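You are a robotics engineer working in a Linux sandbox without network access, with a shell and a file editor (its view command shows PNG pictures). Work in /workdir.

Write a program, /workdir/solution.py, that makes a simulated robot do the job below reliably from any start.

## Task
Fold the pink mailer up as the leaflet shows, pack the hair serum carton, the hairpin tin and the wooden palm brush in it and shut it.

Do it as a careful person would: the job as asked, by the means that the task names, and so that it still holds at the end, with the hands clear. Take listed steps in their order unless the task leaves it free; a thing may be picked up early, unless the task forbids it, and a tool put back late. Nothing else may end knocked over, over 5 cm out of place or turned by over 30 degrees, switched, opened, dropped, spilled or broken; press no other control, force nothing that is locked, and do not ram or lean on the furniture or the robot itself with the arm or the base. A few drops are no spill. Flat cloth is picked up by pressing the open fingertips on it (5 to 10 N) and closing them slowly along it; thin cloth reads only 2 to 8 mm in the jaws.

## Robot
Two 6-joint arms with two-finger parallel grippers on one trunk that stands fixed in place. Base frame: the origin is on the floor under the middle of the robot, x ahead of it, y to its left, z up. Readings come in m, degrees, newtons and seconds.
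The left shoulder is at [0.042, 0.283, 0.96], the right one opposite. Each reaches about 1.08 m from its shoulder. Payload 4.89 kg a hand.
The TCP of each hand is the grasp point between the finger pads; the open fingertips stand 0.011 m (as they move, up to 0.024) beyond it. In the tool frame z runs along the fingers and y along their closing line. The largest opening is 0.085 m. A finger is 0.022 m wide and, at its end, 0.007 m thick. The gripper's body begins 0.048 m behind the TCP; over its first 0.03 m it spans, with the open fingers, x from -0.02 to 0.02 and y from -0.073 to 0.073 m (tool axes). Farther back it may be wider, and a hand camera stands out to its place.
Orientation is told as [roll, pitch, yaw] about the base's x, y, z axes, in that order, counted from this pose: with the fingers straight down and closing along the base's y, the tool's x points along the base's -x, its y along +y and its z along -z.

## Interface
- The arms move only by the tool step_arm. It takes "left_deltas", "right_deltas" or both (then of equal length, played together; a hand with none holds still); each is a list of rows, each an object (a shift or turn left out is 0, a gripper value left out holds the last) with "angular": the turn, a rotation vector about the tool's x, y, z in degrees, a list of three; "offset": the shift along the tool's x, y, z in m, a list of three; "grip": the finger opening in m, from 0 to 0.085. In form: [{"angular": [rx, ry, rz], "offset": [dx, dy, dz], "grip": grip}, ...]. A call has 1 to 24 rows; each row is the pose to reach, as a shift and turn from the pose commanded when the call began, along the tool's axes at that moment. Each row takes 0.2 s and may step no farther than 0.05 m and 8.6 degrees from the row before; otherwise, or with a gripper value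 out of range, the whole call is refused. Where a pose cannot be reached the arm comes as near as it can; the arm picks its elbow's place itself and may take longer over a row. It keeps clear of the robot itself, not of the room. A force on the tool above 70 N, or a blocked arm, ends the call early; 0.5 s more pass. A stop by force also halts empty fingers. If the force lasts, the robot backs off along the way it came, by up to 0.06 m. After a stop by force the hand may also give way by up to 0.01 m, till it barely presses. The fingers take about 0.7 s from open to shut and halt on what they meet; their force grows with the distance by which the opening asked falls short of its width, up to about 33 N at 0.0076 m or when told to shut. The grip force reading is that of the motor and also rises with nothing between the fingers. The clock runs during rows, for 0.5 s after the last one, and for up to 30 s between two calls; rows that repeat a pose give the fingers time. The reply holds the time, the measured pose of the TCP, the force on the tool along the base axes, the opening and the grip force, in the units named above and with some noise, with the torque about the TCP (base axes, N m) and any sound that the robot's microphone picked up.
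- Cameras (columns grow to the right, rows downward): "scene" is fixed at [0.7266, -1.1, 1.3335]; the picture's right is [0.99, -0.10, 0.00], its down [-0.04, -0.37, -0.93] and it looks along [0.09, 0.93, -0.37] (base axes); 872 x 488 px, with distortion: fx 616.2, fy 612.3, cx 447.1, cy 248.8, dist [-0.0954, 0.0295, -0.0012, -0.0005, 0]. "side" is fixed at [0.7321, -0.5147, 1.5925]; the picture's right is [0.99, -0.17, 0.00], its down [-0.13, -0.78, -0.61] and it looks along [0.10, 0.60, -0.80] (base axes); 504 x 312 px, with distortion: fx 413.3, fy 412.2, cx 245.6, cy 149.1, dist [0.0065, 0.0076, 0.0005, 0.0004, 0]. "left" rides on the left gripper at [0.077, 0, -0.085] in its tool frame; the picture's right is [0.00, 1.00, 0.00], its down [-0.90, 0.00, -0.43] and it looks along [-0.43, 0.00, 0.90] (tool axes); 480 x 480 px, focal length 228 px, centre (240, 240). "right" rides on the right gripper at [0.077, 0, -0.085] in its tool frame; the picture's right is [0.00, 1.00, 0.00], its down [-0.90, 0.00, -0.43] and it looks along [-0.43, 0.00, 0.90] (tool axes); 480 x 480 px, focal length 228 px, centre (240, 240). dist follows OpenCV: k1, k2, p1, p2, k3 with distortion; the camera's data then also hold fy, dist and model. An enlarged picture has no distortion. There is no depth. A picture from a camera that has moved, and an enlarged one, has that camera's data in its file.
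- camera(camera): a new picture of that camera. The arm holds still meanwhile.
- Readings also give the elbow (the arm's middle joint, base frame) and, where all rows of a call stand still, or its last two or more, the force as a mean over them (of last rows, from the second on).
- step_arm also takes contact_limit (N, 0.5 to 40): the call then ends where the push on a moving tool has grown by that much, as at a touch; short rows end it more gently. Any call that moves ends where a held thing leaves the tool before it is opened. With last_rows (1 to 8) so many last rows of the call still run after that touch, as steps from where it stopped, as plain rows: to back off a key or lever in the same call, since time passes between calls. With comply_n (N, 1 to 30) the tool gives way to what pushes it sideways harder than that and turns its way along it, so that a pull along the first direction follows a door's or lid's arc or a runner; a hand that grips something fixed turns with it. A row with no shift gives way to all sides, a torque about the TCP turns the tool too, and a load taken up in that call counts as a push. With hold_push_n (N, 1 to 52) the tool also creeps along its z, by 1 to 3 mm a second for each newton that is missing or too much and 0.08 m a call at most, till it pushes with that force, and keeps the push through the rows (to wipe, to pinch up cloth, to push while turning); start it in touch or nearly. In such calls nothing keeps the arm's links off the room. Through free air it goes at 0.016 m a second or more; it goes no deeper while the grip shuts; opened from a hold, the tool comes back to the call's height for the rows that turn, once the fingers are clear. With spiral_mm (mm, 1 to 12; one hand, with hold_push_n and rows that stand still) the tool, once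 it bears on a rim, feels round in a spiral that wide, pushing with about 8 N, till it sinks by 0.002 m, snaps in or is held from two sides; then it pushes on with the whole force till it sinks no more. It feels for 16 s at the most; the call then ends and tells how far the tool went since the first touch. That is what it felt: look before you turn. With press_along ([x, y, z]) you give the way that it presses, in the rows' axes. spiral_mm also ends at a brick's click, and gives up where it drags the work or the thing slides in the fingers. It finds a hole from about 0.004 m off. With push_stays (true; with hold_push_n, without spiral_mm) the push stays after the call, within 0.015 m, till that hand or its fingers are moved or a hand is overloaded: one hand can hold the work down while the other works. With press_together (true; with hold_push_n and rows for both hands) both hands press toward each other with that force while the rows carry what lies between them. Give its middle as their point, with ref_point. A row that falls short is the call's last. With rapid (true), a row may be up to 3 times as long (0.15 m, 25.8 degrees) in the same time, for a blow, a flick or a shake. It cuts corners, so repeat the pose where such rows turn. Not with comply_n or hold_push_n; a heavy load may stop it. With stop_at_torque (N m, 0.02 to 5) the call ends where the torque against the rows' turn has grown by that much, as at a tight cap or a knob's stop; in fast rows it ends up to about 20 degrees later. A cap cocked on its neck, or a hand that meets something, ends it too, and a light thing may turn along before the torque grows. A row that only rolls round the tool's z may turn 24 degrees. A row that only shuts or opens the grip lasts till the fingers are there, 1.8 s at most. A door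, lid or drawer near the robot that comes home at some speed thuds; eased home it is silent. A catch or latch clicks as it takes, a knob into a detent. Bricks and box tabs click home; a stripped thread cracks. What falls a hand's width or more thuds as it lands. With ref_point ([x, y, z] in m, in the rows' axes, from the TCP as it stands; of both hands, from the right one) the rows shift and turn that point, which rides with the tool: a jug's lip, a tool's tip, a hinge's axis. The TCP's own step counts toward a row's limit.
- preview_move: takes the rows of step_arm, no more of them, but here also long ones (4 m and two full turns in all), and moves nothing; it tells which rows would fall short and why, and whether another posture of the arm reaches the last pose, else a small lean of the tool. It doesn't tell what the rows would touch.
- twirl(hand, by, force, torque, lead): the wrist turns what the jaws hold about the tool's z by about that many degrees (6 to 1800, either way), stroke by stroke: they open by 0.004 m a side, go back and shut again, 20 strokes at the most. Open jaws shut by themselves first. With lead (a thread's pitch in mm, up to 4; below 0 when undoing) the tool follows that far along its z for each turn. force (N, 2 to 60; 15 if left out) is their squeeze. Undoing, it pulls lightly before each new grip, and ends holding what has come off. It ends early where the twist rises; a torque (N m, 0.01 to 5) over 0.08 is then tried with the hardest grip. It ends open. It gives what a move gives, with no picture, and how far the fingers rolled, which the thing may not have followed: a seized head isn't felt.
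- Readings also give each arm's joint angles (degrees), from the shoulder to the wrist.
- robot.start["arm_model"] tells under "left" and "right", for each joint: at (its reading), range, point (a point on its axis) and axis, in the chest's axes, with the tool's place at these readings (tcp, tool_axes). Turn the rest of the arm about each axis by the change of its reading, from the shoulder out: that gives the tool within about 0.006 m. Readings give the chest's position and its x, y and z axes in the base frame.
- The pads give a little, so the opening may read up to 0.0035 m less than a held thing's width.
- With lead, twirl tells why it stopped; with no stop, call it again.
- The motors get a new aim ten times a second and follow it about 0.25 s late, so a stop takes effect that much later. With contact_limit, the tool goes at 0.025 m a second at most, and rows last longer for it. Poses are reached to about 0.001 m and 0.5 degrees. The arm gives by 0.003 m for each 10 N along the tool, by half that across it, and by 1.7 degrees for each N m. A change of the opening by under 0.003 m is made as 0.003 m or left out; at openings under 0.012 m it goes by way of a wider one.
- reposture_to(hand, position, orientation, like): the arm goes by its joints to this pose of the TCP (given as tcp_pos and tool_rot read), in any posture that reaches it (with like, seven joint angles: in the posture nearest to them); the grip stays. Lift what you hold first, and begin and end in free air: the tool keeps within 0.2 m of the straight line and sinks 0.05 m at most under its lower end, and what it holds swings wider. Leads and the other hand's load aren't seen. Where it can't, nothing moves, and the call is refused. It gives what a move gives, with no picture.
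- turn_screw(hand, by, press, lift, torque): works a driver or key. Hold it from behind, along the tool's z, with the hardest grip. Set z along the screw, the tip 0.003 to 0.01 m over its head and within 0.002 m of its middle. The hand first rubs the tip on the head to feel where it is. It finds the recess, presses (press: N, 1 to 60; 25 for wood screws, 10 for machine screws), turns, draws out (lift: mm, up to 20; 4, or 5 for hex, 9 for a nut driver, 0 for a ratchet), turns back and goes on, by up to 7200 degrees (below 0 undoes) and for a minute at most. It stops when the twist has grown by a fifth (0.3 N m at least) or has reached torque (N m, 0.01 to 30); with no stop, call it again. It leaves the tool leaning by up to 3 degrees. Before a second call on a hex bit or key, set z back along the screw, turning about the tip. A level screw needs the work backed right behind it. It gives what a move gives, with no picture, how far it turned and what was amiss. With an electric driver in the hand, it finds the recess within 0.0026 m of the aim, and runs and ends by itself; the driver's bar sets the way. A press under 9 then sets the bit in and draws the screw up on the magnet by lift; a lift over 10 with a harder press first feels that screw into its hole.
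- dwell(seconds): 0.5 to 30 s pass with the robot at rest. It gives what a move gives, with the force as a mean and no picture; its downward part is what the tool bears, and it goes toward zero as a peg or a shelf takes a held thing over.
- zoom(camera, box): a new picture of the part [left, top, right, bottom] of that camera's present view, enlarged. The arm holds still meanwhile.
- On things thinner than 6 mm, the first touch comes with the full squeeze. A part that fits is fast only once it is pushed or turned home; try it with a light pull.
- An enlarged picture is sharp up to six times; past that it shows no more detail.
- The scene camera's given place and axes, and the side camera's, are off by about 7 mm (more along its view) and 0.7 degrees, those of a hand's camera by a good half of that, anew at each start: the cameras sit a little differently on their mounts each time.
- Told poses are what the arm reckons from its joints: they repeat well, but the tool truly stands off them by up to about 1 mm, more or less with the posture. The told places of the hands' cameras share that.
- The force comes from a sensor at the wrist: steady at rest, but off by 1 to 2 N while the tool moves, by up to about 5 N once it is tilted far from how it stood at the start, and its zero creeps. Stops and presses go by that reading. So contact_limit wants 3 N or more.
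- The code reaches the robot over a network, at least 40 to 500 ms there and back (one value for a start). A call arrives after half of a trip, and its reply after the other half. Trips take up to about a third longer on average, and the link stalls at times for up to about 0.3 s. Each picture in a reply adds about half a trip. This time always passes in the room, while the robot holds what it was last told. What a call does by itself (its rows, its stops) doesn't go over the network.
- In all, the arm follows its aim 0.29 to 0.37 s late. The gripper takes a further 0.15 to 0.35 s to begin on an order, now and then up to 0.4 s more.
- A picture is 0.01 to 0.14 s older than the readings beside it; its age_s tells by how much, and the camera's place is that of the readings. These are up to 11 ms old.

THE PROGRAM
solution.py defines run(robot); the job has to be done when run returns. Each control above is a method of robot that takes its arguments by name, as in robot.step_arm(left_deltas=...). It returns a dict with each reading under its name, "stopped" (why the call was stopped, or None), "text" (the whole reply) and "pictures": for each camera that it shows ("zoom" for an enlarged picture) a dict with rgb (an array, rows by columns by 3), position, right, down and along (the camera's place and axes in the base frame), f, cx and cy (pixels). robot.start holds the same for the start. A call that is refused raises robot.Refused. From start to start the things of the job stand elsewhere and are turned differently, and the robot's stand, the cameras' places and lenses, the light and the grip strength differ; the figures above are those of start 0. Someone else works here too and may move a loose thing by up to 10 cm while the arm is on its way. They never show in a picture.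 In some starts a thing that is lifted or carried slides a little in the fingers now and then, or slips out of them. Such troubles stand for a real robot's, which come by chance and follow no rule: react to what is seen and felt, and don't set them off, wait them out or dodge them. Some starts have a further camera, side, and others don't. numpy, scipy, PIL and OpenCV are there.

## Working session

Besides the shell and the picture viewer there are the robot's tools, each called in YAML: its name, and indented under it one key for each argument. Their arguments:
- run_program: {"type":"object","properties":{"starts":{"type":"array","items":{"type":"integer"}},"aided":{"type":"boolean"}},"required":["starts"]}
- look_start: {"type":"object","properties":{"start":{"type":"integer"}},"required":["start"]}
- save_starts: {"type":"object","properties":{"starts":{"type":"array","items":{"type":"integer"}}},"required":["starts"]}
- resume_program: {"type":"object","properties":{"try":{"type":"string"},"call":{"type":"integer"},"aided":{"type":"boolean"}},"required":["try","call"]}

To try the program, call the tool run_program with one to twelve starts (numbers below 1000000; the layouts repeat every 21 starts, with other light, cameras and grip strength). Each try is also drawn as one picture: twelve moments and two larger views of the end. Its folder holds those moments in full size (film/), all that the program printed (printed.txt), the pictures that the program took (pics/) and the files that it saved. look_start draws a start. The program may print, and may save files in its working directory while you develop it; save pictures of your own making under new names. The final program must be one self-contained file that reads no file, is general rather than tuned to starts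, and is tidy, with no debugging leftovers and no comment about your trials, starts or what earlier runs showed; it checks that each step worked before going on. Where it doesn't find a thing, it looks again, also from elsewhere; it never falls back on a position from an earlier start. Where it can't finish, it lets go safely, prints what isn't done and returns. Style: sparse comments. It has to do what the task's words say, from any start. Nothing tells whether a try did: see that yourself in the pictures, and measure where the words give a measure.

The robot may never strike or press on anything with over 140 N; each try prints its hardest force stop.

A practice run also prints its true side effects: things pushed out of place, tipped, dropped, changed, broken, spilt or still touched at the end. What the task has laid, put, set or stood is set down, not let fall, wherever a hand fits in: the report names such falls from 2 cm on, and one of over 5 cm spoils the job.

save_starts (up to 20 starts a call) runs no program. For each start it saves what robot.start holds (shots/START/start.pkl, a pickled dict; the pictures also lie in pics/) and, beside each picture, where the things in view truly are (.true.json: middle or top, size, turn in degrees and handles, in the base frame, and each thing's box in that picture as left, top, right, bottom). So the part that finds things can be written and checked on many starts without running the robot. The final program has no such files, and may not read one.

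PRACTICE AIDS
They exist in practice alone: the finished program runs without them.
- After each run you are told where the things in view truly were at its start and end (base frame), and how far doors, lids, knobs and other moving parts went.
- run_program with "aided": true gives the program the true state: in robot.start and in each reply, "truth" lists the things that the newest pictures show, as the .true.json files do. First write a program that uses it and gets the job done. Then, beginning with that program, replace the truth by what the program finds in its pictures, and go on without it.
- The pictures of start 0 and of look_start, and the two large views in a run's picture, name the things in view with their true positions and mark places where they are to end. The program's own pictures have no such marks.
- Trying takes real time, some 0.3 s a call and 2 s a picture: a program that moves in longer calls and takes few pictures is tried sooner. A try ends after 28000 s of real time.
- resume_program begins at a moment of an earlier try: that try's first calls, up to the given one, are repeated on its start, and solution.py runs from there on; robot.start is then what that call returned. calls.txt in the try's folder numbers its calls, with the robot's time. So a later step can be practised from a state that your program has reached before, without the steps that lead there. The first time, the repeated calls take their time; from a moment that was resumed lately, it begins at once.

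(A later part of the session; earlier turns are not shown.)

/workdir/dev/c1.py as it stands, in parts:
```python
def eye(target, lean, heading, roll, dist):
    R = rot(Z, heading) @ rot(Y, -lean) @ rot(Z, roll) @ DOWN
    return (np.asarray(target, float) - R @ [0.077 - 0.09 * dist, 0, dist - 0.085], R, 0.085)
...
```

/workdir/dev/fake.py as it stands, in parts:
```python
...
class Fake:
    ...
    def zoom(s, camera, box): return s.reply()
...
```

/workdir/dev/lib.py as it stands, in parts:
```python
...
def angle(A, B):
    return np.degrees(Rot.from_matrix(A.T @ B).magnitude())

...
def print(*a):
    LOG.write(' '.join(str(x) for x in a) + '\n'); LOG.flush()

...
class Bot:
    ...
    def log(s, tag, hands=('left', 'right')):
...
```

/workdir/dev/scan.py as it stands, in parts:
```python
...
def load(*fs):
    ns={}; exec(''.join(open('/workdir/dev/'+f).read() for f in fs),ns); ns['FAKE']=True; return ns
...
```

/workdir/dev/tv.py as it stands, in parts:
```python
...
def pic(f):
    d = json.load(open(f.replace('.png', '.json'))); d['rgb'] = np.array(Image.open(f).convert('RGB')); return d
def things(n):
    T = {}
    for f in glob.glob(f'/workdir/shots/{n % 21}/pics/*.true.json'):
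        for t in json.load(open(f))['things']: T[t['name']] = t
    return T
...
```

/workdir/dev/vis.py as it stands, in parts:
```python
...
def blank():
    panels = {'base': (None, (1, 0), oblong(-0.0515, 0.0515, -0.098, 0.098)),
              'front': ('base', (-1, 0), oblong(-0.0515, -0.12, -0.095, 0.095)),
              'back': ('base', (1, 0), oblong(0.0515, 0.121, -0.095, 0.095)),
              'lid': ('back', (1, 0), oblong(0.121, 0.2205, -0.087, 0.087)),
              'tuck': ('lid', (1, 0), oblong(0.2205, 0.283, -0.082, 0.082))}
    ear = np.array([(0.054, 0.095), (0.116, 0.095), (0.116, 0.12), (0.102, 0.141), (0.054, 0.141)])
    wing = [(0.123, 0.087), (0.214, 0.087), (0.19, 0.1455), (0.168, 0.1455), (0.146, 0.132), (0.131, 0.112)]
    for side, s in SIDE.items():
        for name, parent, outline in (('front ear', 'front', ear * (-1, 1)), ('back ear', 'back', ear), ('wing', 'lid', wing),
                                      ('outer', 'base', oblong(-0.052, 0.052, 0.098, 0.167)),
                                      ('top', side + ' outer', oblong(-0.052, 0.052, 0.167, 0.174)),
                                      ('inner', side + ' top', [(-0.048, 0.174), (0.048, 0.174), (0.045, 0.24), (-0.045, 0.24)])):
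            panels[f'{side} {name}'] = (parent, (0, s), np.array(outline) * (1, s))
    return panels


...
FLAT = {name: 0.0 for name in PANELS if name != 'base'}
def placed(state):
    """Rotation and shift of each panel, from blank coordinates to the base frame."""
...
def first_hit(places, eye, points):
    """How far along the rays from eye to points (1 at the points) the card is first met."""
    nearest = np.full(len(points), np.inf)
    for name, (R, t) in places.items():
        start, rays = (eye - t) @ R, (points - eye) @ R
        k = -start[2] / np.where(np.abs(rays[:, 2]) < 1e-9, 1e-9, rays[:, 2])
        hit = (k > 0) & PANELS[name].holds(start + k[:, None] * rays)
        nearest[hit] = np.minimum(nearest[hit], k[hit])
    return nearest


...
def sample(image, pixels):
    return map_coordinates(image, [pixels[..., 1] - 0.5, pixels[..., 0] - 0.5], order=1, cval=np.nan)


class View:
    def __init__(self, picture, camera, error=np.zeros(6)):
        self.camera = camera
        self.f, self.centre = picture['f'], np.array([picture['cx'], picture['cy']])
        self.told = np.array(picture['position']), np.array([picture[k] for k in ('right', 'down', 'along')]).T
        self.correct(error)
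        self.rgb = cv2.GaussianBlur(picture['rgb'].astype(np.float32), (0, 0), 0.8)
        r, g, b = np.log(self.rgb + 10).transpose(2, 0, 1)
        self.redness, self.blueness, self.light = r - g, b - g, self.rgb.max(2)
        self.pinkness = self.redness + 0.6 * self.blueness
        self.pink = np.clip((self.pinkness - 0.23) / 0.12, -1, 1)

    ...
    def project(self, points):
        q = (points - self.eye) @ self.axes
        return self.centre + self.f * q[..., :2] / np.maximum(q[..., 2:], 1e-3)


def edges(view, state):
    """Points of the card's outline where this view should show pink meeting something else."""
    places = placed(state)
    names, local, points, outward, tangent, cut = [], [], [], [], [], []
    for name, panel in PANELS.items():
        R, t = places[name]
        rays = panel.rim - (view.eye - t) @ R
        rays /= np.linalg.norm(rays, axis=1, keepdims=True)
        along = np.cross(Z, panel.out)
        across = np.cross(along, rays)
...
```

View /tmp/a.png

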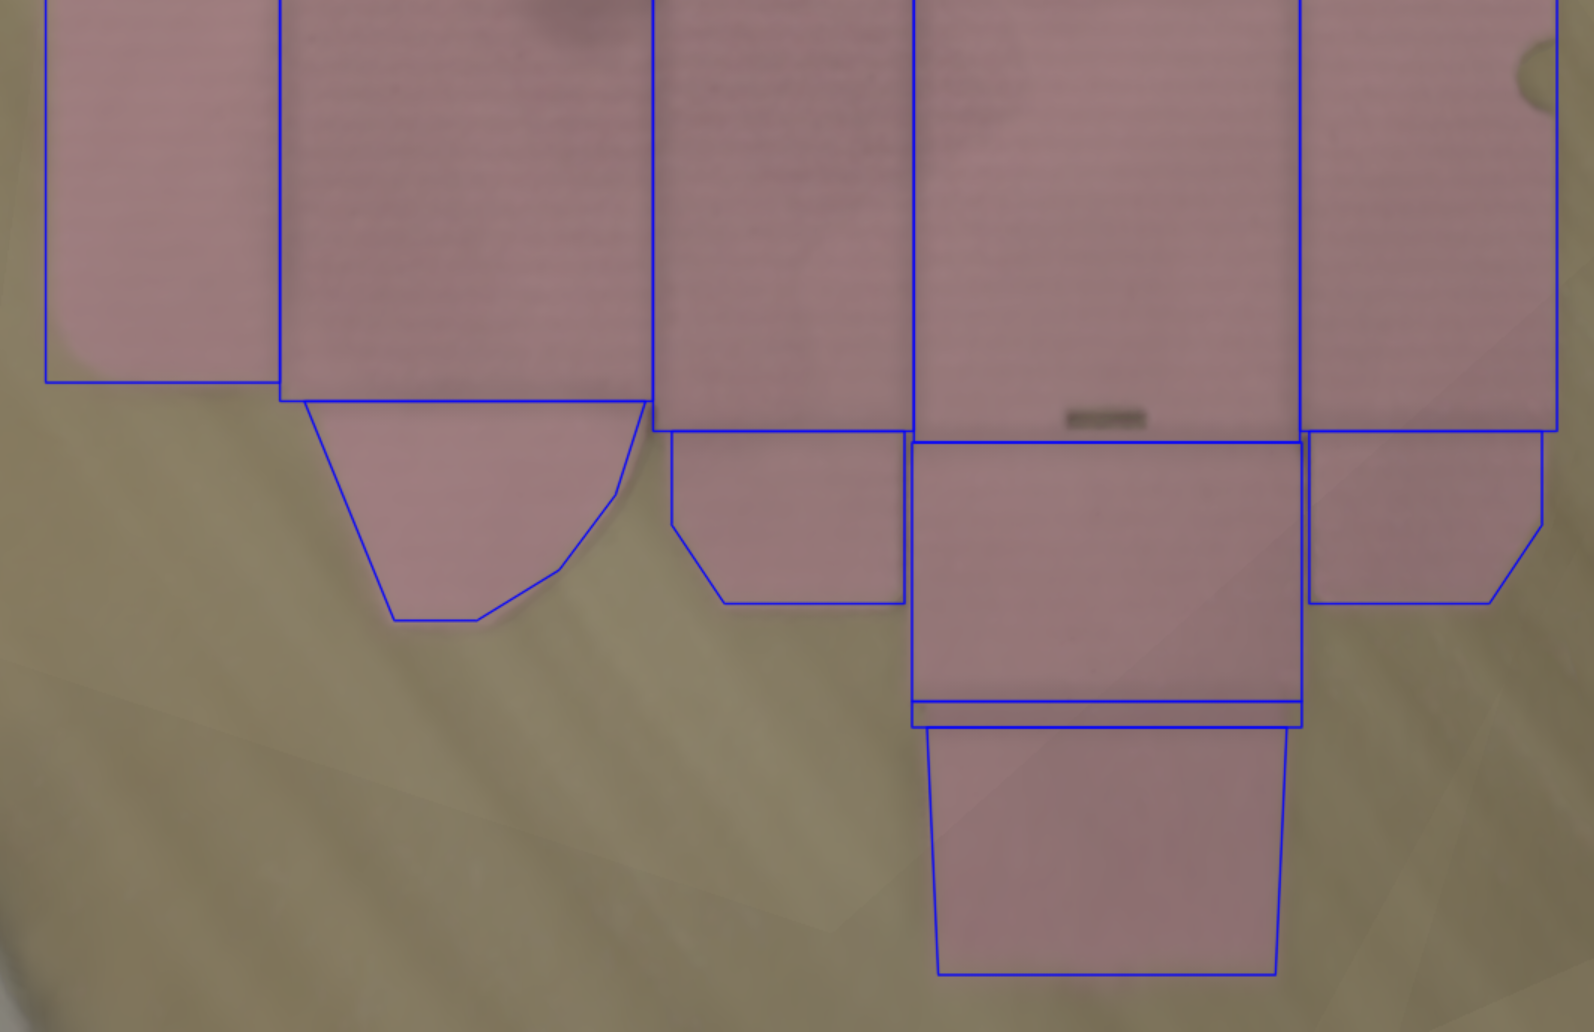

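```bash
cd /workdir && cat > /tmp/t2.py <<'E'
exec(open('/workdir/dev/tv.py').read())
rows=[]
for n in range(21):
    T=things(n); m=T['pink mailer']; st={**FLAT,'x':m['centre'][0],'y':m['centre'][1],'yaw':m['yaw']+90}
    R,t=placed(st)['base']; s=f'{n:2d}'
    for h in ('left','right'):
        v=View(pic(f'/workdir/shots/{n}/pics/000_{h}.png'),h)
        g=np.mgrid[-.04:.04:.005,-.22:.22:.01].reshape(2,-1).T; P=np.c_[g,0*g[:,0]]@R.T+t
        g=np.mgrid[.63:.68:.005,-.5:.55:.01].reshape(2,-1).T; g=g[(g[:,1]<-.28)|(g[:,1]>.44)]; Q=np.c_[g,0*g[:,0]+.74]
        for pts in (P,Q):
            px=v.project(pts); L=sample(v.light,px); k=L>60
            a,b=np.median(sample(v.redness,px)[k]),np.median(sample(v.blueness,px)[k])
            s+=f' | {a:5.2f} {b:5.2f} s={a+.6*b:5.2f} L={np.median(L[k]):3.0f}'
    print(s)
v=View(pic(glob.glob('/workdir/runs/030_start5/pics/004_zoom.png')[0]),'left')
raw=pic('/workdir/runs/030_start5/pics/004_zoom.png')['rgb'].astype(float)
print(raw[365:390,300].astype(int).T)
E
python3 -W ignore /tmp/t2.py
```

```text
 0 |  0.35 -0.02 s= 0.34 L=142 |  0.16 -0.33 s=-0.04 L= 76 |  0.37 -0.04 s= 0.34 L=141 |  0.17 -0.34 s=-0.03 L=108
 1 |  0.29  0.05 s= 0.32 L=137 |  0.10 -0.26 s=-0.06 L=101 |  0.36  0.00 s= 0.37 L=162 |  0.16 -0.31 s=-0.02 L= 75
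 2 |  0.34  0.01 s= 0.35 L=149 |  0.14 -0.30 s=-0.04 L= 69 |   nan   nan s=  nan L=nan |  0.07 -0.25 s=-0.08 L=114
 3 |  0.31  0.01 s= 0.32 L=147 |  0.11 -0.29 s=-0.06 L= 67 |  0.30 -0.01 s= 0.29 L=157 |  0.09 -0.30 s=-0.08 L=112
 4 |  0.30  0.04 s= 0.32 L=163 |  0.10 -0.28 s=-0.07 L=120 |  0.28  0.06 s= 0.31 L=147 |  0.07 -0.25 s=-0.07 L=125
 5 |  0.29 -0.01 s= 0.28 L=193 |  0.10 -0.30 s=-0.08 L= 75 |  0.28 -0.00 s= 0.28 L=168 |  0.09 -0.29 s=-0.08 L= 76
 6 |  0.31  0.03 s= 0.33 L=162 |  0.12 -0.27 s=-0.04 L= 83 |  0.30  0.03 s= 0.32 L=153 |  0.11 -0.28 s=-0.05 L=116
 7 |  0.29  0.08 s= 0.33 L=141 |  0.09 -0.24 s=-0.05 L= 89 |  0.29  0.08 s= 0.33 L=142 |  0.10 -0.24 s=-0.05 L= 76
 8 |  0.32  0.04 s= 0.35 L=131 |  0.13 -0.27 s=-0.04 L= 98 |  0.43 -0.02 s= 0.42 L=131 |  0.23 -0.33 s= 0.03 L= 66
 9 |  0.33 -0.01 s= 0.32 L=140 |  0.14 -0.33 s=-0.06 L=105 |  0.29  0.01 s= 0.29 L=160 |  0.09 -0.28 s=-0.08 L=110
10 |  0.33  0.04 s= 0.35 L=165 |  0.14 -0.27 s=-0.02 L= 75 |  0.33  0.03 s= 0.35 L=160 |  0.14 -0.27 s=-0.02 L= 76
11 |  0.30  0.03 s= 0.32 L=142 |  0.11 -0.29 s=-0.06 L= 72 |  0.34  0.03 s= 0.36 L=117 |  0.14 -0.28 s=-0.03 L=112
12 |  0.29  0.04 s= 0.32 L=140 |  0.09 -0.27 s=-0.07 L= 85 |  0.33  0.05 s= 0.36 L=131 |  0.13 -0.25 s=-0.02 L= 86
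13 |  0.31  0.01 s= 0.31 L=129 |  0.11 -0.31 s=-0.07 L= 63 |  0.33 -0.00 s= 0.33 L=140 |  0.14 -0.32 s=-0.05 L=128
14 |  0.28  0.04 s= 0.30 L=146 |  0.08 -0.28 s=-0.09 L=108 |  0.34  0.01 s= 0.34 L=134 |  0.14 -0.31 s=-0.04 L=121
15 |  0.28  0.06 s= 0.31 L=144 |  0.09 -0.26 s=-0.07 L=105 |  0.34  0.01 s= 0.35 L=145 |  0.14 -0.30 s=-0.04 L=129
16 |  0.31  0.03 s= 0.32 L=126 |  0.11 -0.29 s=-0.06 L= 93 |  0.30  0.02 s= 0.31 L=141 |  0.09 -0.28 s=-0.07 L= 76
17 |  0.24  0.08 s= 0.29 L=161 |  0.05 -0.23 s=-0.09 L= 96 |  0.27  0.07 s= 0.31 L=160 |  0.07 -0.23 s=-0.07 L=131
18 |  0.35 -0.03 s= 0.33 L=194 |  0.17 -0.33 s=-0.03 L= 77 |  0.32  0.01 s= 0.33 L=169 |  0.13 -0.31 s=-0.05 L=156
19 |  0.31  0.06 s= 0.35 L=136 |  0.11 -0.26 s=-0.04 L= 79 |  0.28  0.08 s= 0.33 L=159 |  0.09 -0.23 s=-0.05 L=134
20 |  0.35  0.01 s= 0.36 L=163 |  0.15 -0.29 s=-0.03 L= 77 |  0.32  0.03 s= 0.33 L=139 |  0.11 -0.26 s=-0.04 L=118
[[160 162 166 165 164 165 162 159 149 139 137 133 134 132 134 137 138 130
  131 129 130 124 125 128 132]
 [115 117 119 120 118 120 119 121 119 118 120 118 119 116 116 120 122 114
  114 111 114 110 110 111 114]
 [112 115 119 119 118 118 116 114 103  90  87  81  84  82  84  87  87  81
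   81  78  79  75  74  76  79]]
```

```bash
cd /workdir && mkdir -p src && cat > src/a_head.py <<'E'
"""Folds the pink mailer, packs the carton, the tin and the brush in it, and shuts it."""
import cv2
import numpy as np
from scipy.ndimage import map_coordinates
from scipy.spatial.transform import Rotation

X, Y, Z = np.eye(3)
DOWN = np.diag([-1.0, 1.0, -1.0])
SIDE = {'left': 1, 'right': -1}
OTHER = {'left': 'right', 'right': 'left'}
TABLE = 0.74
CARD = 0.003


class Setback(Exception):
    """A step went wrong in a way that may be worth another try."""


class GiveUp(Exception):
    pass


def unit(v):
    return np.asarray(v, float) / np.linalg.norm(v)


def rot(axis, degrees):
    return cv2.Rodrigues(unit(axis) * np.radians(degrees))[0]


def sind(a):
    return np.sin(np.radians(a))


def cosd(a):
    return np.cos(np.radians(a))


def wrap(a, period=360):
    return (a + period / 2) % period - period / 2


def lerp(x, xs, values):
    return np.array([np.interp(x, xs, column) for column in np.array(values, float).T])


def tool(z, y):
    z = unit(z)
    y = unit(y - z * (y @ z))
    return np.column_stack([np.cross(y, z), y, z])
E
cat > src/b_vision.py <<'E'


# ---- The mailer's shape. On the flat blank u runs from the front wall toward the lid, v to the left.

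def oblong(u0, u1, v0, v1):
    return [(u0, v0), (u1, v0), (u1, v1), (u0, v1)]


class Panel:
    """A convex piece of the blank; its first corner lies on the crease that joins it to its parent."""

    def __init__(self, parent, outward, outline):
        self.parent = parent
        self.corners = np.column_stack([outline, np.zeros(len(outline))])
        self.axis = np.cross([*outward, 0], Z)
        sides = np.roll(self.corners, -1, 0) - self.corners
        lengths = np.linalg.norm(sides, axis=1)
        self.normals = np.cross(sides, Z) / lengths[:, None] * np.sign(np.cross(sides[0], sides[1])[2])
        self.offsets = (self.normals * self.corners).sum(1)
        spots = [(i, d / n) for i, n in enumerate(lengths) for d in np.arange(0.004, n - 0.003, 0.005)]
        self.rim = np.array([self.corners[i] + k * sides[i] for i, k in spots])
        self.out = self.normals[[i for i, _ in spots]]
        self.crease = np.zeros(len(spots), bool)

    def holds(self, points):
        return (points @ self.normals.T < self.offsets).all(-1)


def blank():
    tuck = [(0.2205, 0.082), (0.265, 0.082), (0.2775, 0.0768), (0.2825, 0.064)]
    ear = np.array([(0.054, 0.095), (0.117, 0.095), (0.117, 0.118), (0.102, 0.1415), (0.054, 0.1415)])
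    wing = [(0.122, 0.087), (0.214, 0.087), (0.19, 0.146), (0.166, 0.146), (0.145, 0.133), (0.128, 0.111)]
    inner = [(-0.0487, 0.174), (0.0487, 0.174), (0.0455, 0.24), (-0.0455, 0.24)]
    panels = {'base': Panel(None, (1, 0), oblong(-0.0515, 0.0515, -0.098, 0.098)),
              'front': Panel('base', (-1, 0), oblong(-0.0515, -0.12, -0.095, 0.095)),
              'back': Panel('base', (1, 0), oblong(0.0515, 0.121, -0.095, 0.095)),
              'lid': Panel('back', (1, 0), oblong(0.121, 0.2205, -0.087, 0.087)),
              'tuck': Panel('lid', (1, 0), tuck + [(u, -v) for u, v in tuck[::-1]])}
    for side, s in SIDE.items():
        for name, parent, outline in (('front ear', 'front', ear * (-1, 1)), ('back ear', 'back', ear),
                                      ('wing', 'lid', wing),
                                      ('outer', 'base', oblong(-0.0525, 0.0525, 0.098, 0.167)),
                                      ('top', side + ' outer', oblong(-0.0525, 0.0525, 0.167, 0.174)),
                                      ('inner', side + ' top', inner)):
            panels[f'{side} {name}'] = Panel(parent, (0, s), np.array(outline) * (1, s))
    for panel in panels.values():
        if panel.parent:
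            for a, b in ((panel, panels[panel.parent]), (panels[panel.parent], panel)):
                a.crease |= b.holds(a.rim + 0.001 * a.out)
    return panels


PANELS = blank()
FLAT = {name: 0.0 for name in PANELS if name != 'base'}


def placed(box):
    """Turn and shift of each panel into the base frame; box holds x, y, yaw and each crease's angle."""
    places = {'base': (rot(Z, box['yaw']), np.array([box['x'], box['y'], TABLE + CARD / 2]))}
    for name, panel in PANELS.items():
        if panel.parent:
            R, t = places[panel.parent]
            Q = rot(panel.axis, box[name])
            places[name] = (R @ Q, t + R @ (panel.corners[0] - Q @ panel.corners[0]))
    return places


def mailer_shape(box):
    return [PANELS[name].corners @ R.T + t for name, (R, t) in placed(box).items()]


def first_hit(places, eye, points):
    """How far along the rays from eye to points (1 at the points) the card is first met."""
    nearest = np.full(len(points), np.inf)
    for name, (R, t) in places.items():
        start, rays = (eye - t) @ R, (points - eye) @ R
        k = -start[2] / np.where(np.abs(rays[:, 2]) < 1e-9, 1e-9, rays[:, 2])
        hit = (k > 0) & PANELS[name].holds(start + k[:, None] * rays)
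        nearest[hit] = np.minimum(nearest[hit], k[hit])
    return nearest


# ---- Seeing.

def sample(image, pixels):
    return map_coordinates(image, [pixels[..., 1] - 0.5, pixels[..., 0] - 0.5], order=1, cval=np.nan)


def ramp(value, low, high):
    return np.clip((value - low) / (high - low), 0, 1)


class View:
    """A hand camera's picture. error is the camera's shift and turn on its mount, tint its colour cast."""

    def __init__(self, picture, camera, error, tint):
        self.camera = camera
        self.f, self.centre = picture['f'], np.array([picture['cx'], picture['cy']])
        self.told = np.array(picture['position']), np.array([picture[k] for k in ('right', 'down', 'along')]).T
        self.correct(error)
        self.rgb = cv2.GaussianBlur(picture['rgb'].astype(np.float32), (0, 0), 0.8)
        self.balance(tint)

    def correct(self, error):
        position, axes = self.told
        self.eye, self.axes = position + axes @ error[:3], axes @ cv2.Rodrigues(error[3:])[0]

    def balance(self, tint):
        r, g, b = np.log(self.rgb + 10).transpose(2, 0, 1)
        red, blue, light = r - g - tint[0], b - g - tint[1], self.rgb.max(2)
        self.red, self.blue, self.light = red, blue, light
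        self.pink = 2 * ramp(red + 0.6 * blue, -0.05, 0.33) * ramp(blue, -0.4, -0.25) - 1
        wood = ramp(-blue, 0.12, 0.2) * ramp(-self.pink, 0, 0.5)
        self.evidence = {'mailer': ramp(self.pink, 0, 0.5) - np.maximum(wood, 0.2 * (self.pink < 0) * (light > 70))}

    def project(self, points):
        q = (points - self.eye) @ self.axes
        return self.centre + self.f * q[..., :2] / np.maximum(q[..., 2:], 0.01)

    def cover(self, polygons):
        mask = np.zeros(self.light.shape, np.uint8)
        for polygon in polygons:
            cv2.fillConvexPoly(mask, cv2.convexHull(np.int32(8 * self.project(polygon) - 4)), 1, shift=3)
        return mask


def overlap(views, thing, polygons):
    """Pixels that speak for the thing, less those that speak against it, within its outline."""
    total = 0.0
    for view in views:
        mask = view.cover(polygons)
        total += cv2.mean(view.evidence[thing], mask)[0] * cv2.countNonZero(mask)
    return total


def climb(score, state, steps, rounds=3):
    """Pattern search over the entries of state that steps names; the steps halve in each round."""
    best = score(state)
    for scale in 0.5 ** np.arange(rounds):
        for _ in range(12):
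            before = best
            for key, step in steps.items():
                for sign in (1, -1):
                    trial = {**state, key: state[key] + sign * scale * step}
                    value = score(trial)
                    if value > best:
                        state, best = trial, value
                        break
            if best == before:
                break
    return state


def edges(view, box):
    """Points of the card's outline where this view should show pink meeting something else."""
    places, parts = placed(box), []
    for index, (name, panel) in enumerate(PANELS.items()):
        R, t = places[name]
        rays = panel.rim - (view.eye - t) @ R
        rays /= np.linalg.norm(rays, axis=1, keepdims=True)
        along = np.cross(Z, panel.out)
        across = np.cross(along, rays)
        across *= np.sign((across * panel.out).sum(1, keepdims=True)) / np.linalg.norm(across, axis=1, keepdims=True)
        rim = panel.rim + CARD / 2 * np.where(panel.crease[:, None], across, -np.sign(rays[:, 2:]) * Z)
        cut = ~panel.crease & ((rays * panel.out).sum(1) < -0.6)
        part = (np.full(len(rim), index), rim, rim @ R.T + t, across @ R.T, along @ R.T, cut)
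        parts.append([column[np.abs(rays[:, 2]) > 0.15] for column in part])
    index, local, points, outward, tangent, cut = map(np.concatenate, zip(*parts))
    distance = np.linalg.norm(points - view.eye, axis=1)
    beyond = first_hit(places, view.eye, points + 0.005 * outward)
    pixels = view.project(points)
    keep = ((first_hit(places, view.eye, points) > 1 - 0.002 / distance)
            & (np.isinf(beyond) | cut & (beyond > 1 + 0.01 / distance))
            & ((pixels > 3) & (pixels < np.array(view.light.shape[::-1]) - 3)).all(1))
    points, pixels = points[keep], pixels[keep]
    normal = (view.project(points + 0.001 * tangent[keep]) - pixels) @ [[0, 1], [-1, 0]]
    normal /= np.linalg.norm(normal, axis=1, keepdims=True)
    normal *= 1000 * (normal * (view.project(points + 0.001 * outward[keep]) - pixels)).sum(1, keepdims=True)
    return {'index': index[keep], 'local': local[keep], 'pixels': pixels, 'normal': normal}


def match(view, edge, span):
    """Distance along each edge's normal to the nearest place where the pink ends; nan where there is none."""
    steps = np.arange(-span - 0.002, span + 0.0021, 0.0004)
    profile = sample(view.pink, edge['pixels'][:, None] + edge['normal'][:, None] * steps[:, None])
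    here, after = profile[:, 5:-5], profile[:, 6:-4]
    ends = (here > 0) & (after <= 0) & (profile[:, :-10] > 0.4) & (np.minimum(profile[:, 8:-2], profile[:, 10:]) < -0.2)
    found = np.where(ends, steps[5:-5] + 0.0004 * here / np.maximum(here - after, 1e-6), np.inf)
    best = found[np.arange(len(found)), np.abs(found).argmin(1)]
    return np.where(np.isfinite(best), best, np.nan)


def fit(views, box, slack, errors=None):
    """Moves the entries of box that slack names (with how far each may be off) onto the pictures' edges.
    With errors, a dict by camera, the cameras' mounting errors are fitted too."""
    keys, cameras = list(slack), list(errors or ())
    sigma = np.array([slack[k] for k in keys] + ([0.004] * 3 + [0.008] * 3) * len(cameras))
    prior = np.concatenate([[box[k] for k in keys], np.zeros(6 * len(cameras))])

    def unpack(z):
        values = prior + sigma * z
        for camera, error in zip(cameras, values[len(keys):].reshape(-1, 6)):
            errors[camera] = error
            for view in views:
                if view.camera == camera:
                    view.correct(error)
        return {**box, **dict(zip(keys, values))}

    def misses(z):
        R, t = map(np.array, zip(*placed(unpack(z)).values()))
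        out = []
        for view, edge, shift in pairs:
            pixels = view.project((R[edge['index']] @ edge['local'][..., None])[..., 0] + t[edge['index']])
            out.append(((pixels - edge['pixels']) * edge['normal']).sum(1) / (edge['normal'] ** 2).sum(1) - shift)
        return np.concatenate(out)

    z = np.zeros(len(sigma))
    for span in (0.012, 0.008, 0.005, 0.003, 0.002):
        now, pairs = unpack(z), []
        for view in views:
            edge = edges(view, now)
            shift = match(view, edge, span)
            found = ~np.isnan(shift)
            pairs.append((view, {k: v[found] for k, v in edge.items()}, shift[found]))
        miss = misses(z)
        J = np.column_stack([(misses(z + 1e-3 * d) - miss) / 1e-3 for d in np.eye(len(z))])
        step = np.zeros(len(z))
        for _ in range(6):
            weight = 0.003 ** -2 / (1 + ((miss + J @ step) / (span / 3)) ** 2)
            step = -np.linalg.solve(J.T * weight @ J + np.eye(len(z)), J.T * weight @ miss + z)
        z += step
    return unpack(z)


def agreement(views, box):
    """Of the outline's points that aren't hidden, the share that the pictures bear out."""
    good = bad = 0
    for view in views:
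        edge = edges(view, box)
        found = ~np.isnan(match(view, edge, 0.0025))
        inside = sample(view.evidence['mailer'], edge['pixels'] - 0.004 * edge['normal'])
        good += found.sum()
        bad += (~found & (np.abs(inside) > 0.5)).sum()
    return good / (good + bad + 10)


def refind(views, box, loose, strides=(0.008, 4)):
    """The mailer's place and its loose creases, starting from what was expected."""
    steps = {'x': strides[0], 'y': strides[0], 'yaw': strides[1], **{name: 12 for name in loose}}

    def score(state):
        return overlap(views, 'mailer', mailer_shape(state)) - 20 * sum(abs(state[k] - box[k]) / steps[k] for k in steps)

    return fit(views, climb(score, box, steps), {'x': 0.005, 'y': 0.005, 'yaw': 2, **{name: 8 for name in loose}})


def search(views, box, loose, turns):
    """As refind, for a mailer that may lie anywhere near."""
    def score(state):
        return overlap(views, 'mailer', mailer_shape(state))

    shifts = (-0.1, -0.05, 0, 0.05, 0.1)
    starts = [max(({**box, 'x': box['x'] + dx, 'y': box['y'] + dy, 'yaw': box['yaw'] + turn}
                   for dx in shifts for dy in shifts), key=score) for turn in turns]
    starts = sorted(starts, key=score)[-4:]
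    best = max((climb(score, start, {'x': 0.024, 'y': 0.024, 'yaw': 10}) for start in starts), key=score)
    return refind(views, best, loose)
E
cat > dev/tv.py <<'E'
import sys, json, glob, os, time
from PIL import Image
exec(''.join(open(f).read() for f in sorted(glob.glob('/workdir/src/*.py'))))
def pic(f):
    d = json.load(open(f.replace('.png', '.json'))); d['rgb'] = np.array(Image.open(f).convert('RGB')); return d
def things(n):
    T = {}
    for f in glob.glob(f'/workdir/shots/{n % 21}/pics/*.true.json'):
        for t in json.load(open(f))['things']: T[t['name']] = t
    return T
def draw(view, st, span=0.0025, k=1.0):
    im = cv2.resize((255 * (view.rgb / 255) ** 0.8).astype(np.uint8), None, fx=k, fy=k, interpolation=cv2.INTER_CUBIC)
    e = edges(view, st); m = match(view, e, span)
    for p, d in zip(e['pixels'], m):
        cv2.circle(im, tuple(int(x) for x in (p * k - 0.5) * 8), 10, (255, 0, 0) if np.isnan(d) else (0, 255, 0) if abs(d) < 0.001 else (0, 0, 255), -1, cv2.LINE_AA, 3)
    return im
def sheet(ims, cols, f='/tmp/a.png'):
    h, w = max(i.shape[0] for i in ims), max(i.shape[1] for i in ims); out = np.zeros((h * ((len(ims) + cols - 1) // cols), w * cols, 3), np.uint8)
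    for i, im in enumerate(ims): out[i // cols * h:i // cols * h + im.shape[0], i % cols * w:i % cols * w + im.shape[1]] = im
    Image.fromarray(out).save(f)
E
cat > /tmp/t1.py <<'E'
exec(open('/workdir/dev/tv.py').read())
for n in (1,5,16):
    fs=sorted(glob.glob(f'/workdir/runs/030_start{n}/pics/*zoom.png'))[:6]
    views=[View(pic(f),h,np.zeros(6),(0,0)) for f,h in zip(fs,['left']*3+['right']*3)]
    t=time.time()
    s=search(views[:2],{**FLAT,'x':.76,'y':.18,'yaw':0},(),range(-180,180,20)); t1=time.time()-t
    m=things(n)['pink mailer']; st={**FLAT,'x':m['centre'][0],'y':m['centre'][1],'yaw':m['yaw']+90}
    d=lambda s:[round(float(s[k]-st[k])*f,2) for k,f in (('x',1000),('y',1000),('yaw',1))]
    print(n,d(s),round(t1,1),agreement(views,s).round(2),end=' ')
    err={'left':0,'right':0}; t=time.time()
    s=fit(views,s,{'x':.02,'y':.02,'yaw':5},err)
    print(d(s),{k:np.round(np.r_[v[:3]*1000,np.degrees(v[3:])],2).tolist() for k,v in err.items()},round(time.time()-t,2),[float(agreement([v],s).round(2)) for v in views])
E
python3 -W ignore /tmp/t1.py
```

```text
1 [0.42, 0.35, 0.3] 0.8 0.65 [0.66, 0.41, 0.18] {'left': [0.16, -1.13, 4.55, -0.04, 0.02, 0.23], 'right': [1.25, 0.31, 0.51, 0.28, 0.39, -0.12]} 0.2 [0.94, 0.93, 0.94, 0.93, 0.94, 0.94]
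5 [3.08, -0.29, 0.44] 0.7 0.59 [0.34, -0.22, 0.76] {'left': [-2.48, -2.32, -5.33, -0.09, 0.14, -0.05], 'right': [-2.01, -2.82, -3.66, -0.12, -0.16, -0.49]} 0.19 [0.92, 0.9, 0.94, 0.96, 0.95, 0.95]
16 [-2.93, -0.35, 0.11] 0.8 0.46 [-0.45, -0.24, 0.23] {'left': [1.43, -0.3, 1.64, -0.24, -0.05, 0.11], 'right': [1.73, -3.29, -2.82, 0.33, -0.07, 0.07]} 0.22 [0.94, 0.89, 0.93, 0.93, 0.93, 0.94]
```

```bash
cd /workdir && python3 - <<'E'
s=open('src/b_vision.py').read()
old=s[s.index("        self.red, self.blue, self.light = red"):s.index("    def project(self, points):")]
new='''        self.red, self.blue, self.light = red, blue, light
        self.pink = 2 * ramp(red + 0.6 * blue, -0.05, 0.33) * ramp(blue, -0.4, -0.25) - 1
        pink = ramp(self.pink, 0, 0.5)
        teal = ramp(-red, 0.15, 0.3) * ramp(-blue, -0.18, -0.1)
        yellow = ramp(-blue - red, 0.3, 0.45) * ramp(-red, -0.4, -0.3) * ramp(red, -0.05, 0.02)
        brown = ramp(red, 0.19, 0.27) * ramp(-blue, 0.22, 0.32) * (1 - yellow)
        wood = ramp(-blue, 0.12, 0.2) * ramp(-self.pink, 0, 0.5)
        rest = np.maximum(np.maximum(wood, pink), 0.2 * (light > 70))
        self.evidence = {name: colour - (1 - colour) * rest
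                         for name, colour in (('mailer', pink), ('carton', teal), ('tin', yellow), ('brush', brown))}

'''
s=s.replace(old,new)
s+='''

# ---- The goods.

class Good:
    """coloured: the heights between which it shows its colour; hold: the fingertips' height above its foot."""

    def __init__(self, length, width, height, corner, coloured, hold):
        self.width, self.height, self.hold = width, height, hold
        rim = [((length / 2 - corner[0]) * np.sign(cosd(a)) + corner[0] * cosd(a),
                (width / 2 - corner[1]) * np.sign(sind(a)) + corner[1] * sind(a)) for a in np.arange(5, 360, 10)]
        self.points = np.array([(u, v, z) for v, u in rim for z in coloured])


GOODS = {'carton': Good(0.1, 0.034, 0.018, (0, 0), (0, 0.018), 0.009),
         'tin': Good(0.071, 0.046, 0.016, (0.008, 0.008), (0.013, 0.016), 0.005),
         'brush': Good(0.087, 0.046, 0.018, (0.0435, 0.023), (0.001, 0.009), 0.0015)}


def good_shape(name, item):
    return [GOODS[name].points @ rot(Z, item['yaw']).T + [item['x'], item['y'], item['z']]]


def spot_good(view, name, foot):
    """The best place for this good on a level at height foot, and how much of it shows its colour there."""
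    def score(item):
        return overlap([view], name, good_shape(name, item))

    scale = view.f / (view.eye[2] - foot)
    glow = cv2.GaussianBlur(np.maximum(view.evidence[name], 0), (0, 0), 0.02 * scale)
    row, column = np.unravel_index(glow.argmax(), glow.shape)
    ray = view.axes @ [*(np.array([column, row]) + 0.5 - view.centre) / view.f, 1]
    x, y, _ = view.eye + ray * (foot + 0.01 - view.eye[2]) / min(ray[2], -0.1)
    starts = [{'x': x, 'y': y, 'z': foot, 'yaw': yaw} for yaw in (-60, 0, 60)]
    item = max((climb(score, start, {'x': 0.008, 'y': 0.008, 'yaw': 16}, 5) for start in starts), key=score)
    share = score(item) / max(cv2.countNonZero(view.cover(good_shape(name, item))), 200)
    return {**item, 'yaw': wrap(item['yaw'], 180)}, share
'''
open('src/b_vision.py','w').write(s)
E
cat > /tmp/t3.py <<'E'
exec(open('/workdir/dev/tv.py').read())
ims=[]; N={'carton':'hair serum carton','tin':'hairpin tin','brush':'wooden palm brush'}
for n in (1,5,16):
    fs=sorted(glob.glob(f'/workdir/runs/030_start{n}/pics/*zoom.png')); T=things(n)
    views=[View(pic(f),h,np.zeros(6),(0,0)) for f,h in zip(fs,['left']*3+['right']*3)]
    m=T['pink mailer']; s={**FLAT,'x':m['centre'][0],'y':m['centre'][1],'yaw':m['yaw']+90}
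    err={'left':0,'right':0}; s=fit(views,s,{'x':.02,'y':.02,'yaw':5},err)
    k=(views[3].pink>.5)&(views[3].light>70); tint=(np.median(views[3].red[k])-.31,np.median(views[3].blue[k])-.02); print('tint',np.round(tint,2))
    for i,f in enumerate([fs[6]]+fs[8:11]):
        v=View(pic(f),'right',err['right'],tint); im=np.uint8(255*(v.rgb/255)**.7)
        for name in (N if i==0 else [list(N)[i-1]]):
            t=time.time(); it,sh=spot_good(v,name,.748); c=T[N[name]]
            print(f" {name} {(it['x']-c['centre'][0])*1000:.1f} {(it['y']-c['centre'][1])*1000:.1f} {wrap(it['yaw']-c['yaw']-90,180):.1f} sh={sh:.2f} {time.time()-t:.1f}s",end=';')
            cv2.polylines(im,[cv2.convexHull(np.int32(v.project(good_shape(name,it)[0])))],True,(255,0,0),1)
        e=np.stack([v.evidence[k] for k in ('brush','tin','carton')],-1)
        if i in (0,3): ims+=[im,np.uint8(255*np.clip(e*.7+.3,0,1))]
    print()
sheet([cv2.resize(i,(400,400)) for i in ims],4)
E
python3 -W ignore /tmp/t3.py
```

```text
tint [ 0.06 -0.02]
 carton -0.4 1.2 0.0 sh=0.60 0.1s; tin 1.4 1.3 0.0 sh=0.07 0.1s; brush -1.2 2.0 -3.0 sh=-0.38 0.1s; carton -0.7 0.6 -1.0 sh=0.60 0.2s; tin -0.6 0.1 1.0 sh=0.88 0.2s; brush -1.0 0.8 1.0 sh=-0.22 0.2s;
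tint [-0.01 -0.02]
 carton -0.5 1.9 0.0 sh=0.57 0.1s; tin 0.6 1.7 1.0 sh=0.57 0.1s; brush -0.8 3.9 4.0 sh=-0.39 0.1s; carton -0.5 3.3 1.0 sh=0.64 0.2s; tin -0.8 1.8 1.0 sh=0.91 0.2s; brush -0.1 3.1 -1.0 sh=-0.33 0.2s;
tint [-0.01 -0.01]
 carton -0.7 -0.4 0.0 sh=0.59 0.1s; tin -0.0 -1.5 1.0 sh=0.26 0.1s; brush -3.9 28.6 -37.0 sh=-0.71 0.1s; carton -0.9 -1.0 0.0 sh=0.63 0.2s; tin -0.9 -2.3 0.0 sh=0.94 0.2s; brush -6.0 6.4 11.0 sh=-0.34 0.2s;
```

View /tmp/a.png

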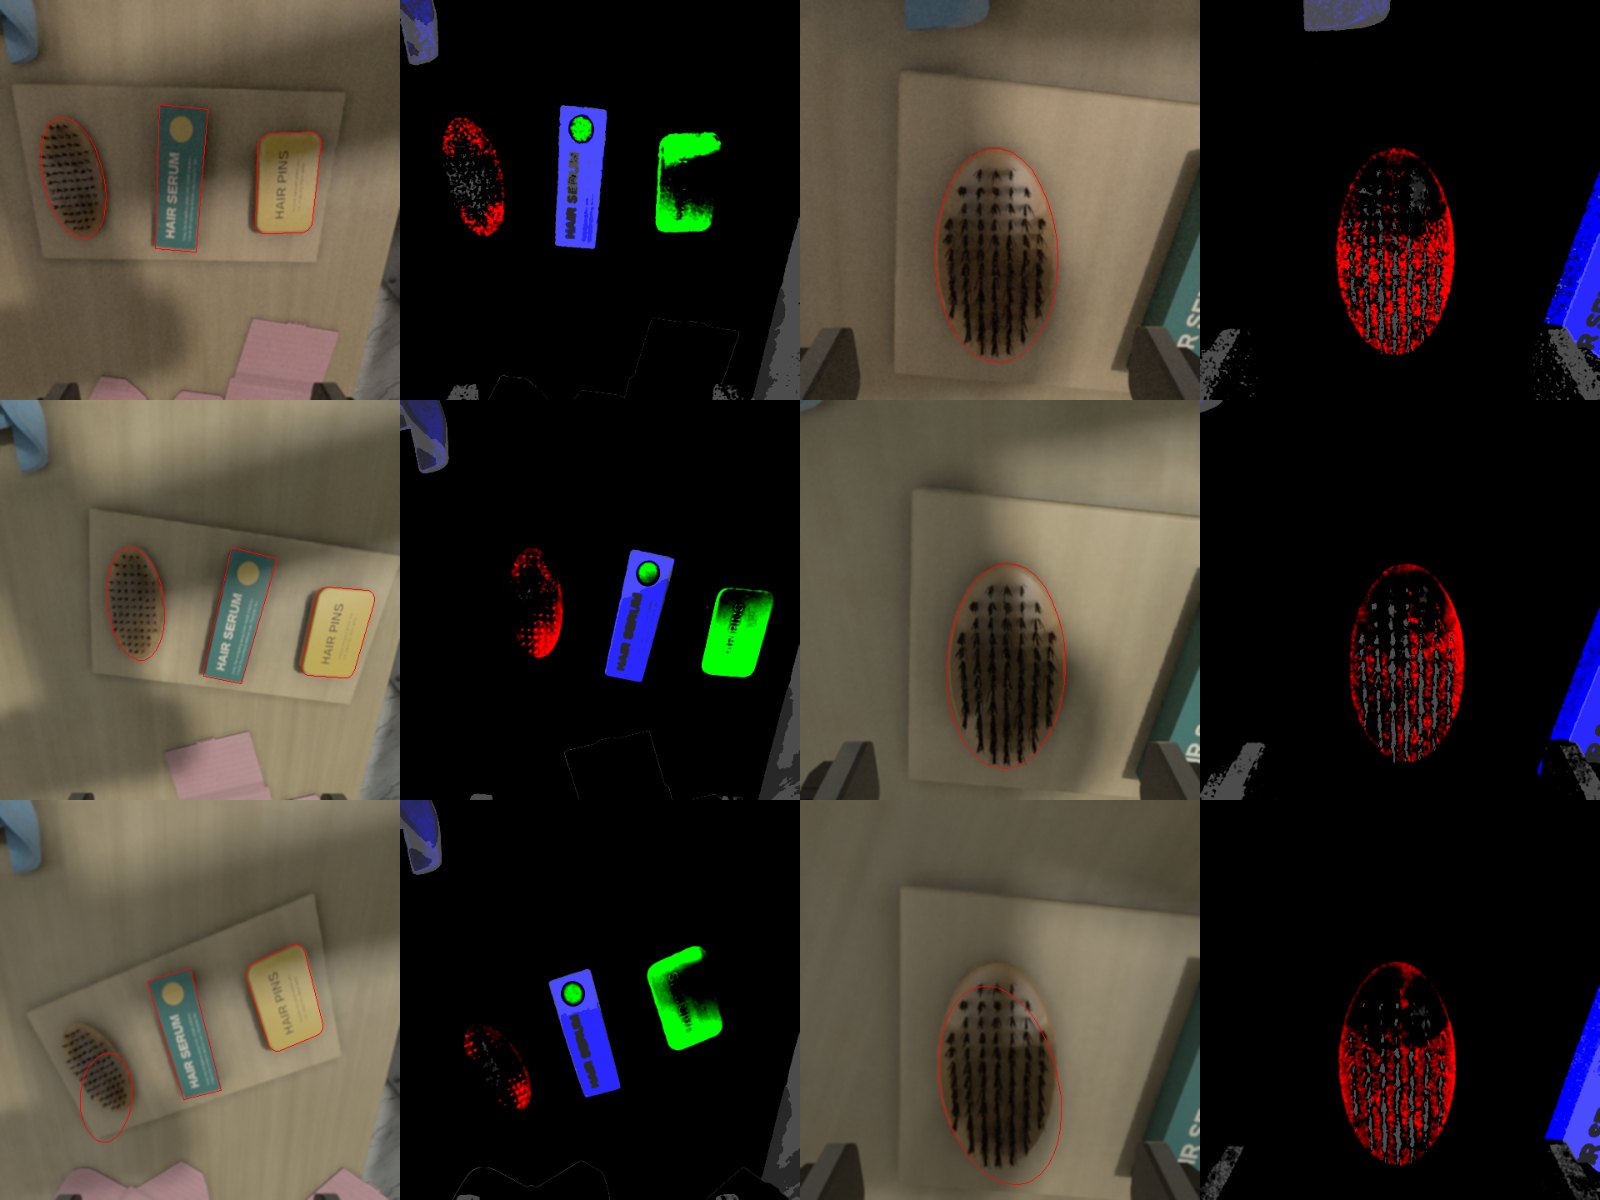

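```bash
cd /workdir && python3 - <<'E'
s=open('src/b_vision.py').read()
old=s[s.index("        yellow = ramp("):s.index("        wood = ramp(")]
new='''        yellow = ramp(-blue - red, 0.22, 0.32) * ramp(-blue, 0.36, 0.44) * ramp(red, -0.05, 0.02)
        spots = cv2.morphologyEx(r, cv2.MORPH_BLACKHAT, disc(11))
        bristles = cv2.morphologyEx(ramp(spots, 0.2, 0.35), cv2.MORPH_CLOSE, disc(21))
        bristles *= ramp(cv2.blur(red, (15, 15)), 0.06, 0.12) * ramp(-cv2.blur(blue, (15, 15)), 0.08, 0.15)
        brown = np.maximum(ramp(red, 0.17, 0.25) * ramp(-blue, 0.22, 0.32), bristles)
        brown *= 1 - cv2.morphologyEx(yellow, cv2.MORPH_CLOSE, disc(15)) * ramp(-red, -0.28, -0.2)
'''
s=s.replace(old,new).replace('''class View:''','''def disc(size):
    return cv2.getStructuringElement(cv2.MORPH_ELLIPSE, (size, size))


class View:''')
open('src/b_vision.py','w').write(s)
E
python3 -W ignore /tmp/t3.py
```

```text
tint [ 0.06 -0.02]
 carton -0.4 1.2 0.0 sh=0.60 0.1s; tin 1.4 0.8 0.0 sh=0.63 0.2s; brush -2.7 0.2 0.0 sh=0.80 0.1s; carton -0.7 0.6 -1.0 sh=0.60 0.2s; tin -0.6 -0.4 -1.0 sh=0.93 0.2s; brush -0.3 0.5 -1.0 sh=0.64 0.2s;
tint [-0.01 -0.02]
 carton -0.5 1.9 0.0 sh=0.57 0.1s; tin 0.4 1.4 1.0 sh=0.97 0.1s; brush -1.7 2.4 0.0 sh=0.75 0.1s; carton -0.5 3.3 1.0 sh=0.64 0.2s; tin -0.8 1.8 1.0 sh=0.95 0.2s; brush -0.3 2.7 0.0 sh=0.70 0.2s;
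tint [-0.01 -0.01]
 carton -0.7 -0.4 0.0 sh=0.59 0.1s; tin -0.2 -1.5 0.0 sh=0.90 0.1s; brush -1.8 0.0 -2.0 sh=0.60 0.1s; carton -0.9 -1.0 0.0 sh=0.63 0.2s; tin -0.9 -2.8 0.0 sh=0.98 0.2s; brush -0.3 -1.1 -1.0 sh=0.68 0.2s;
```

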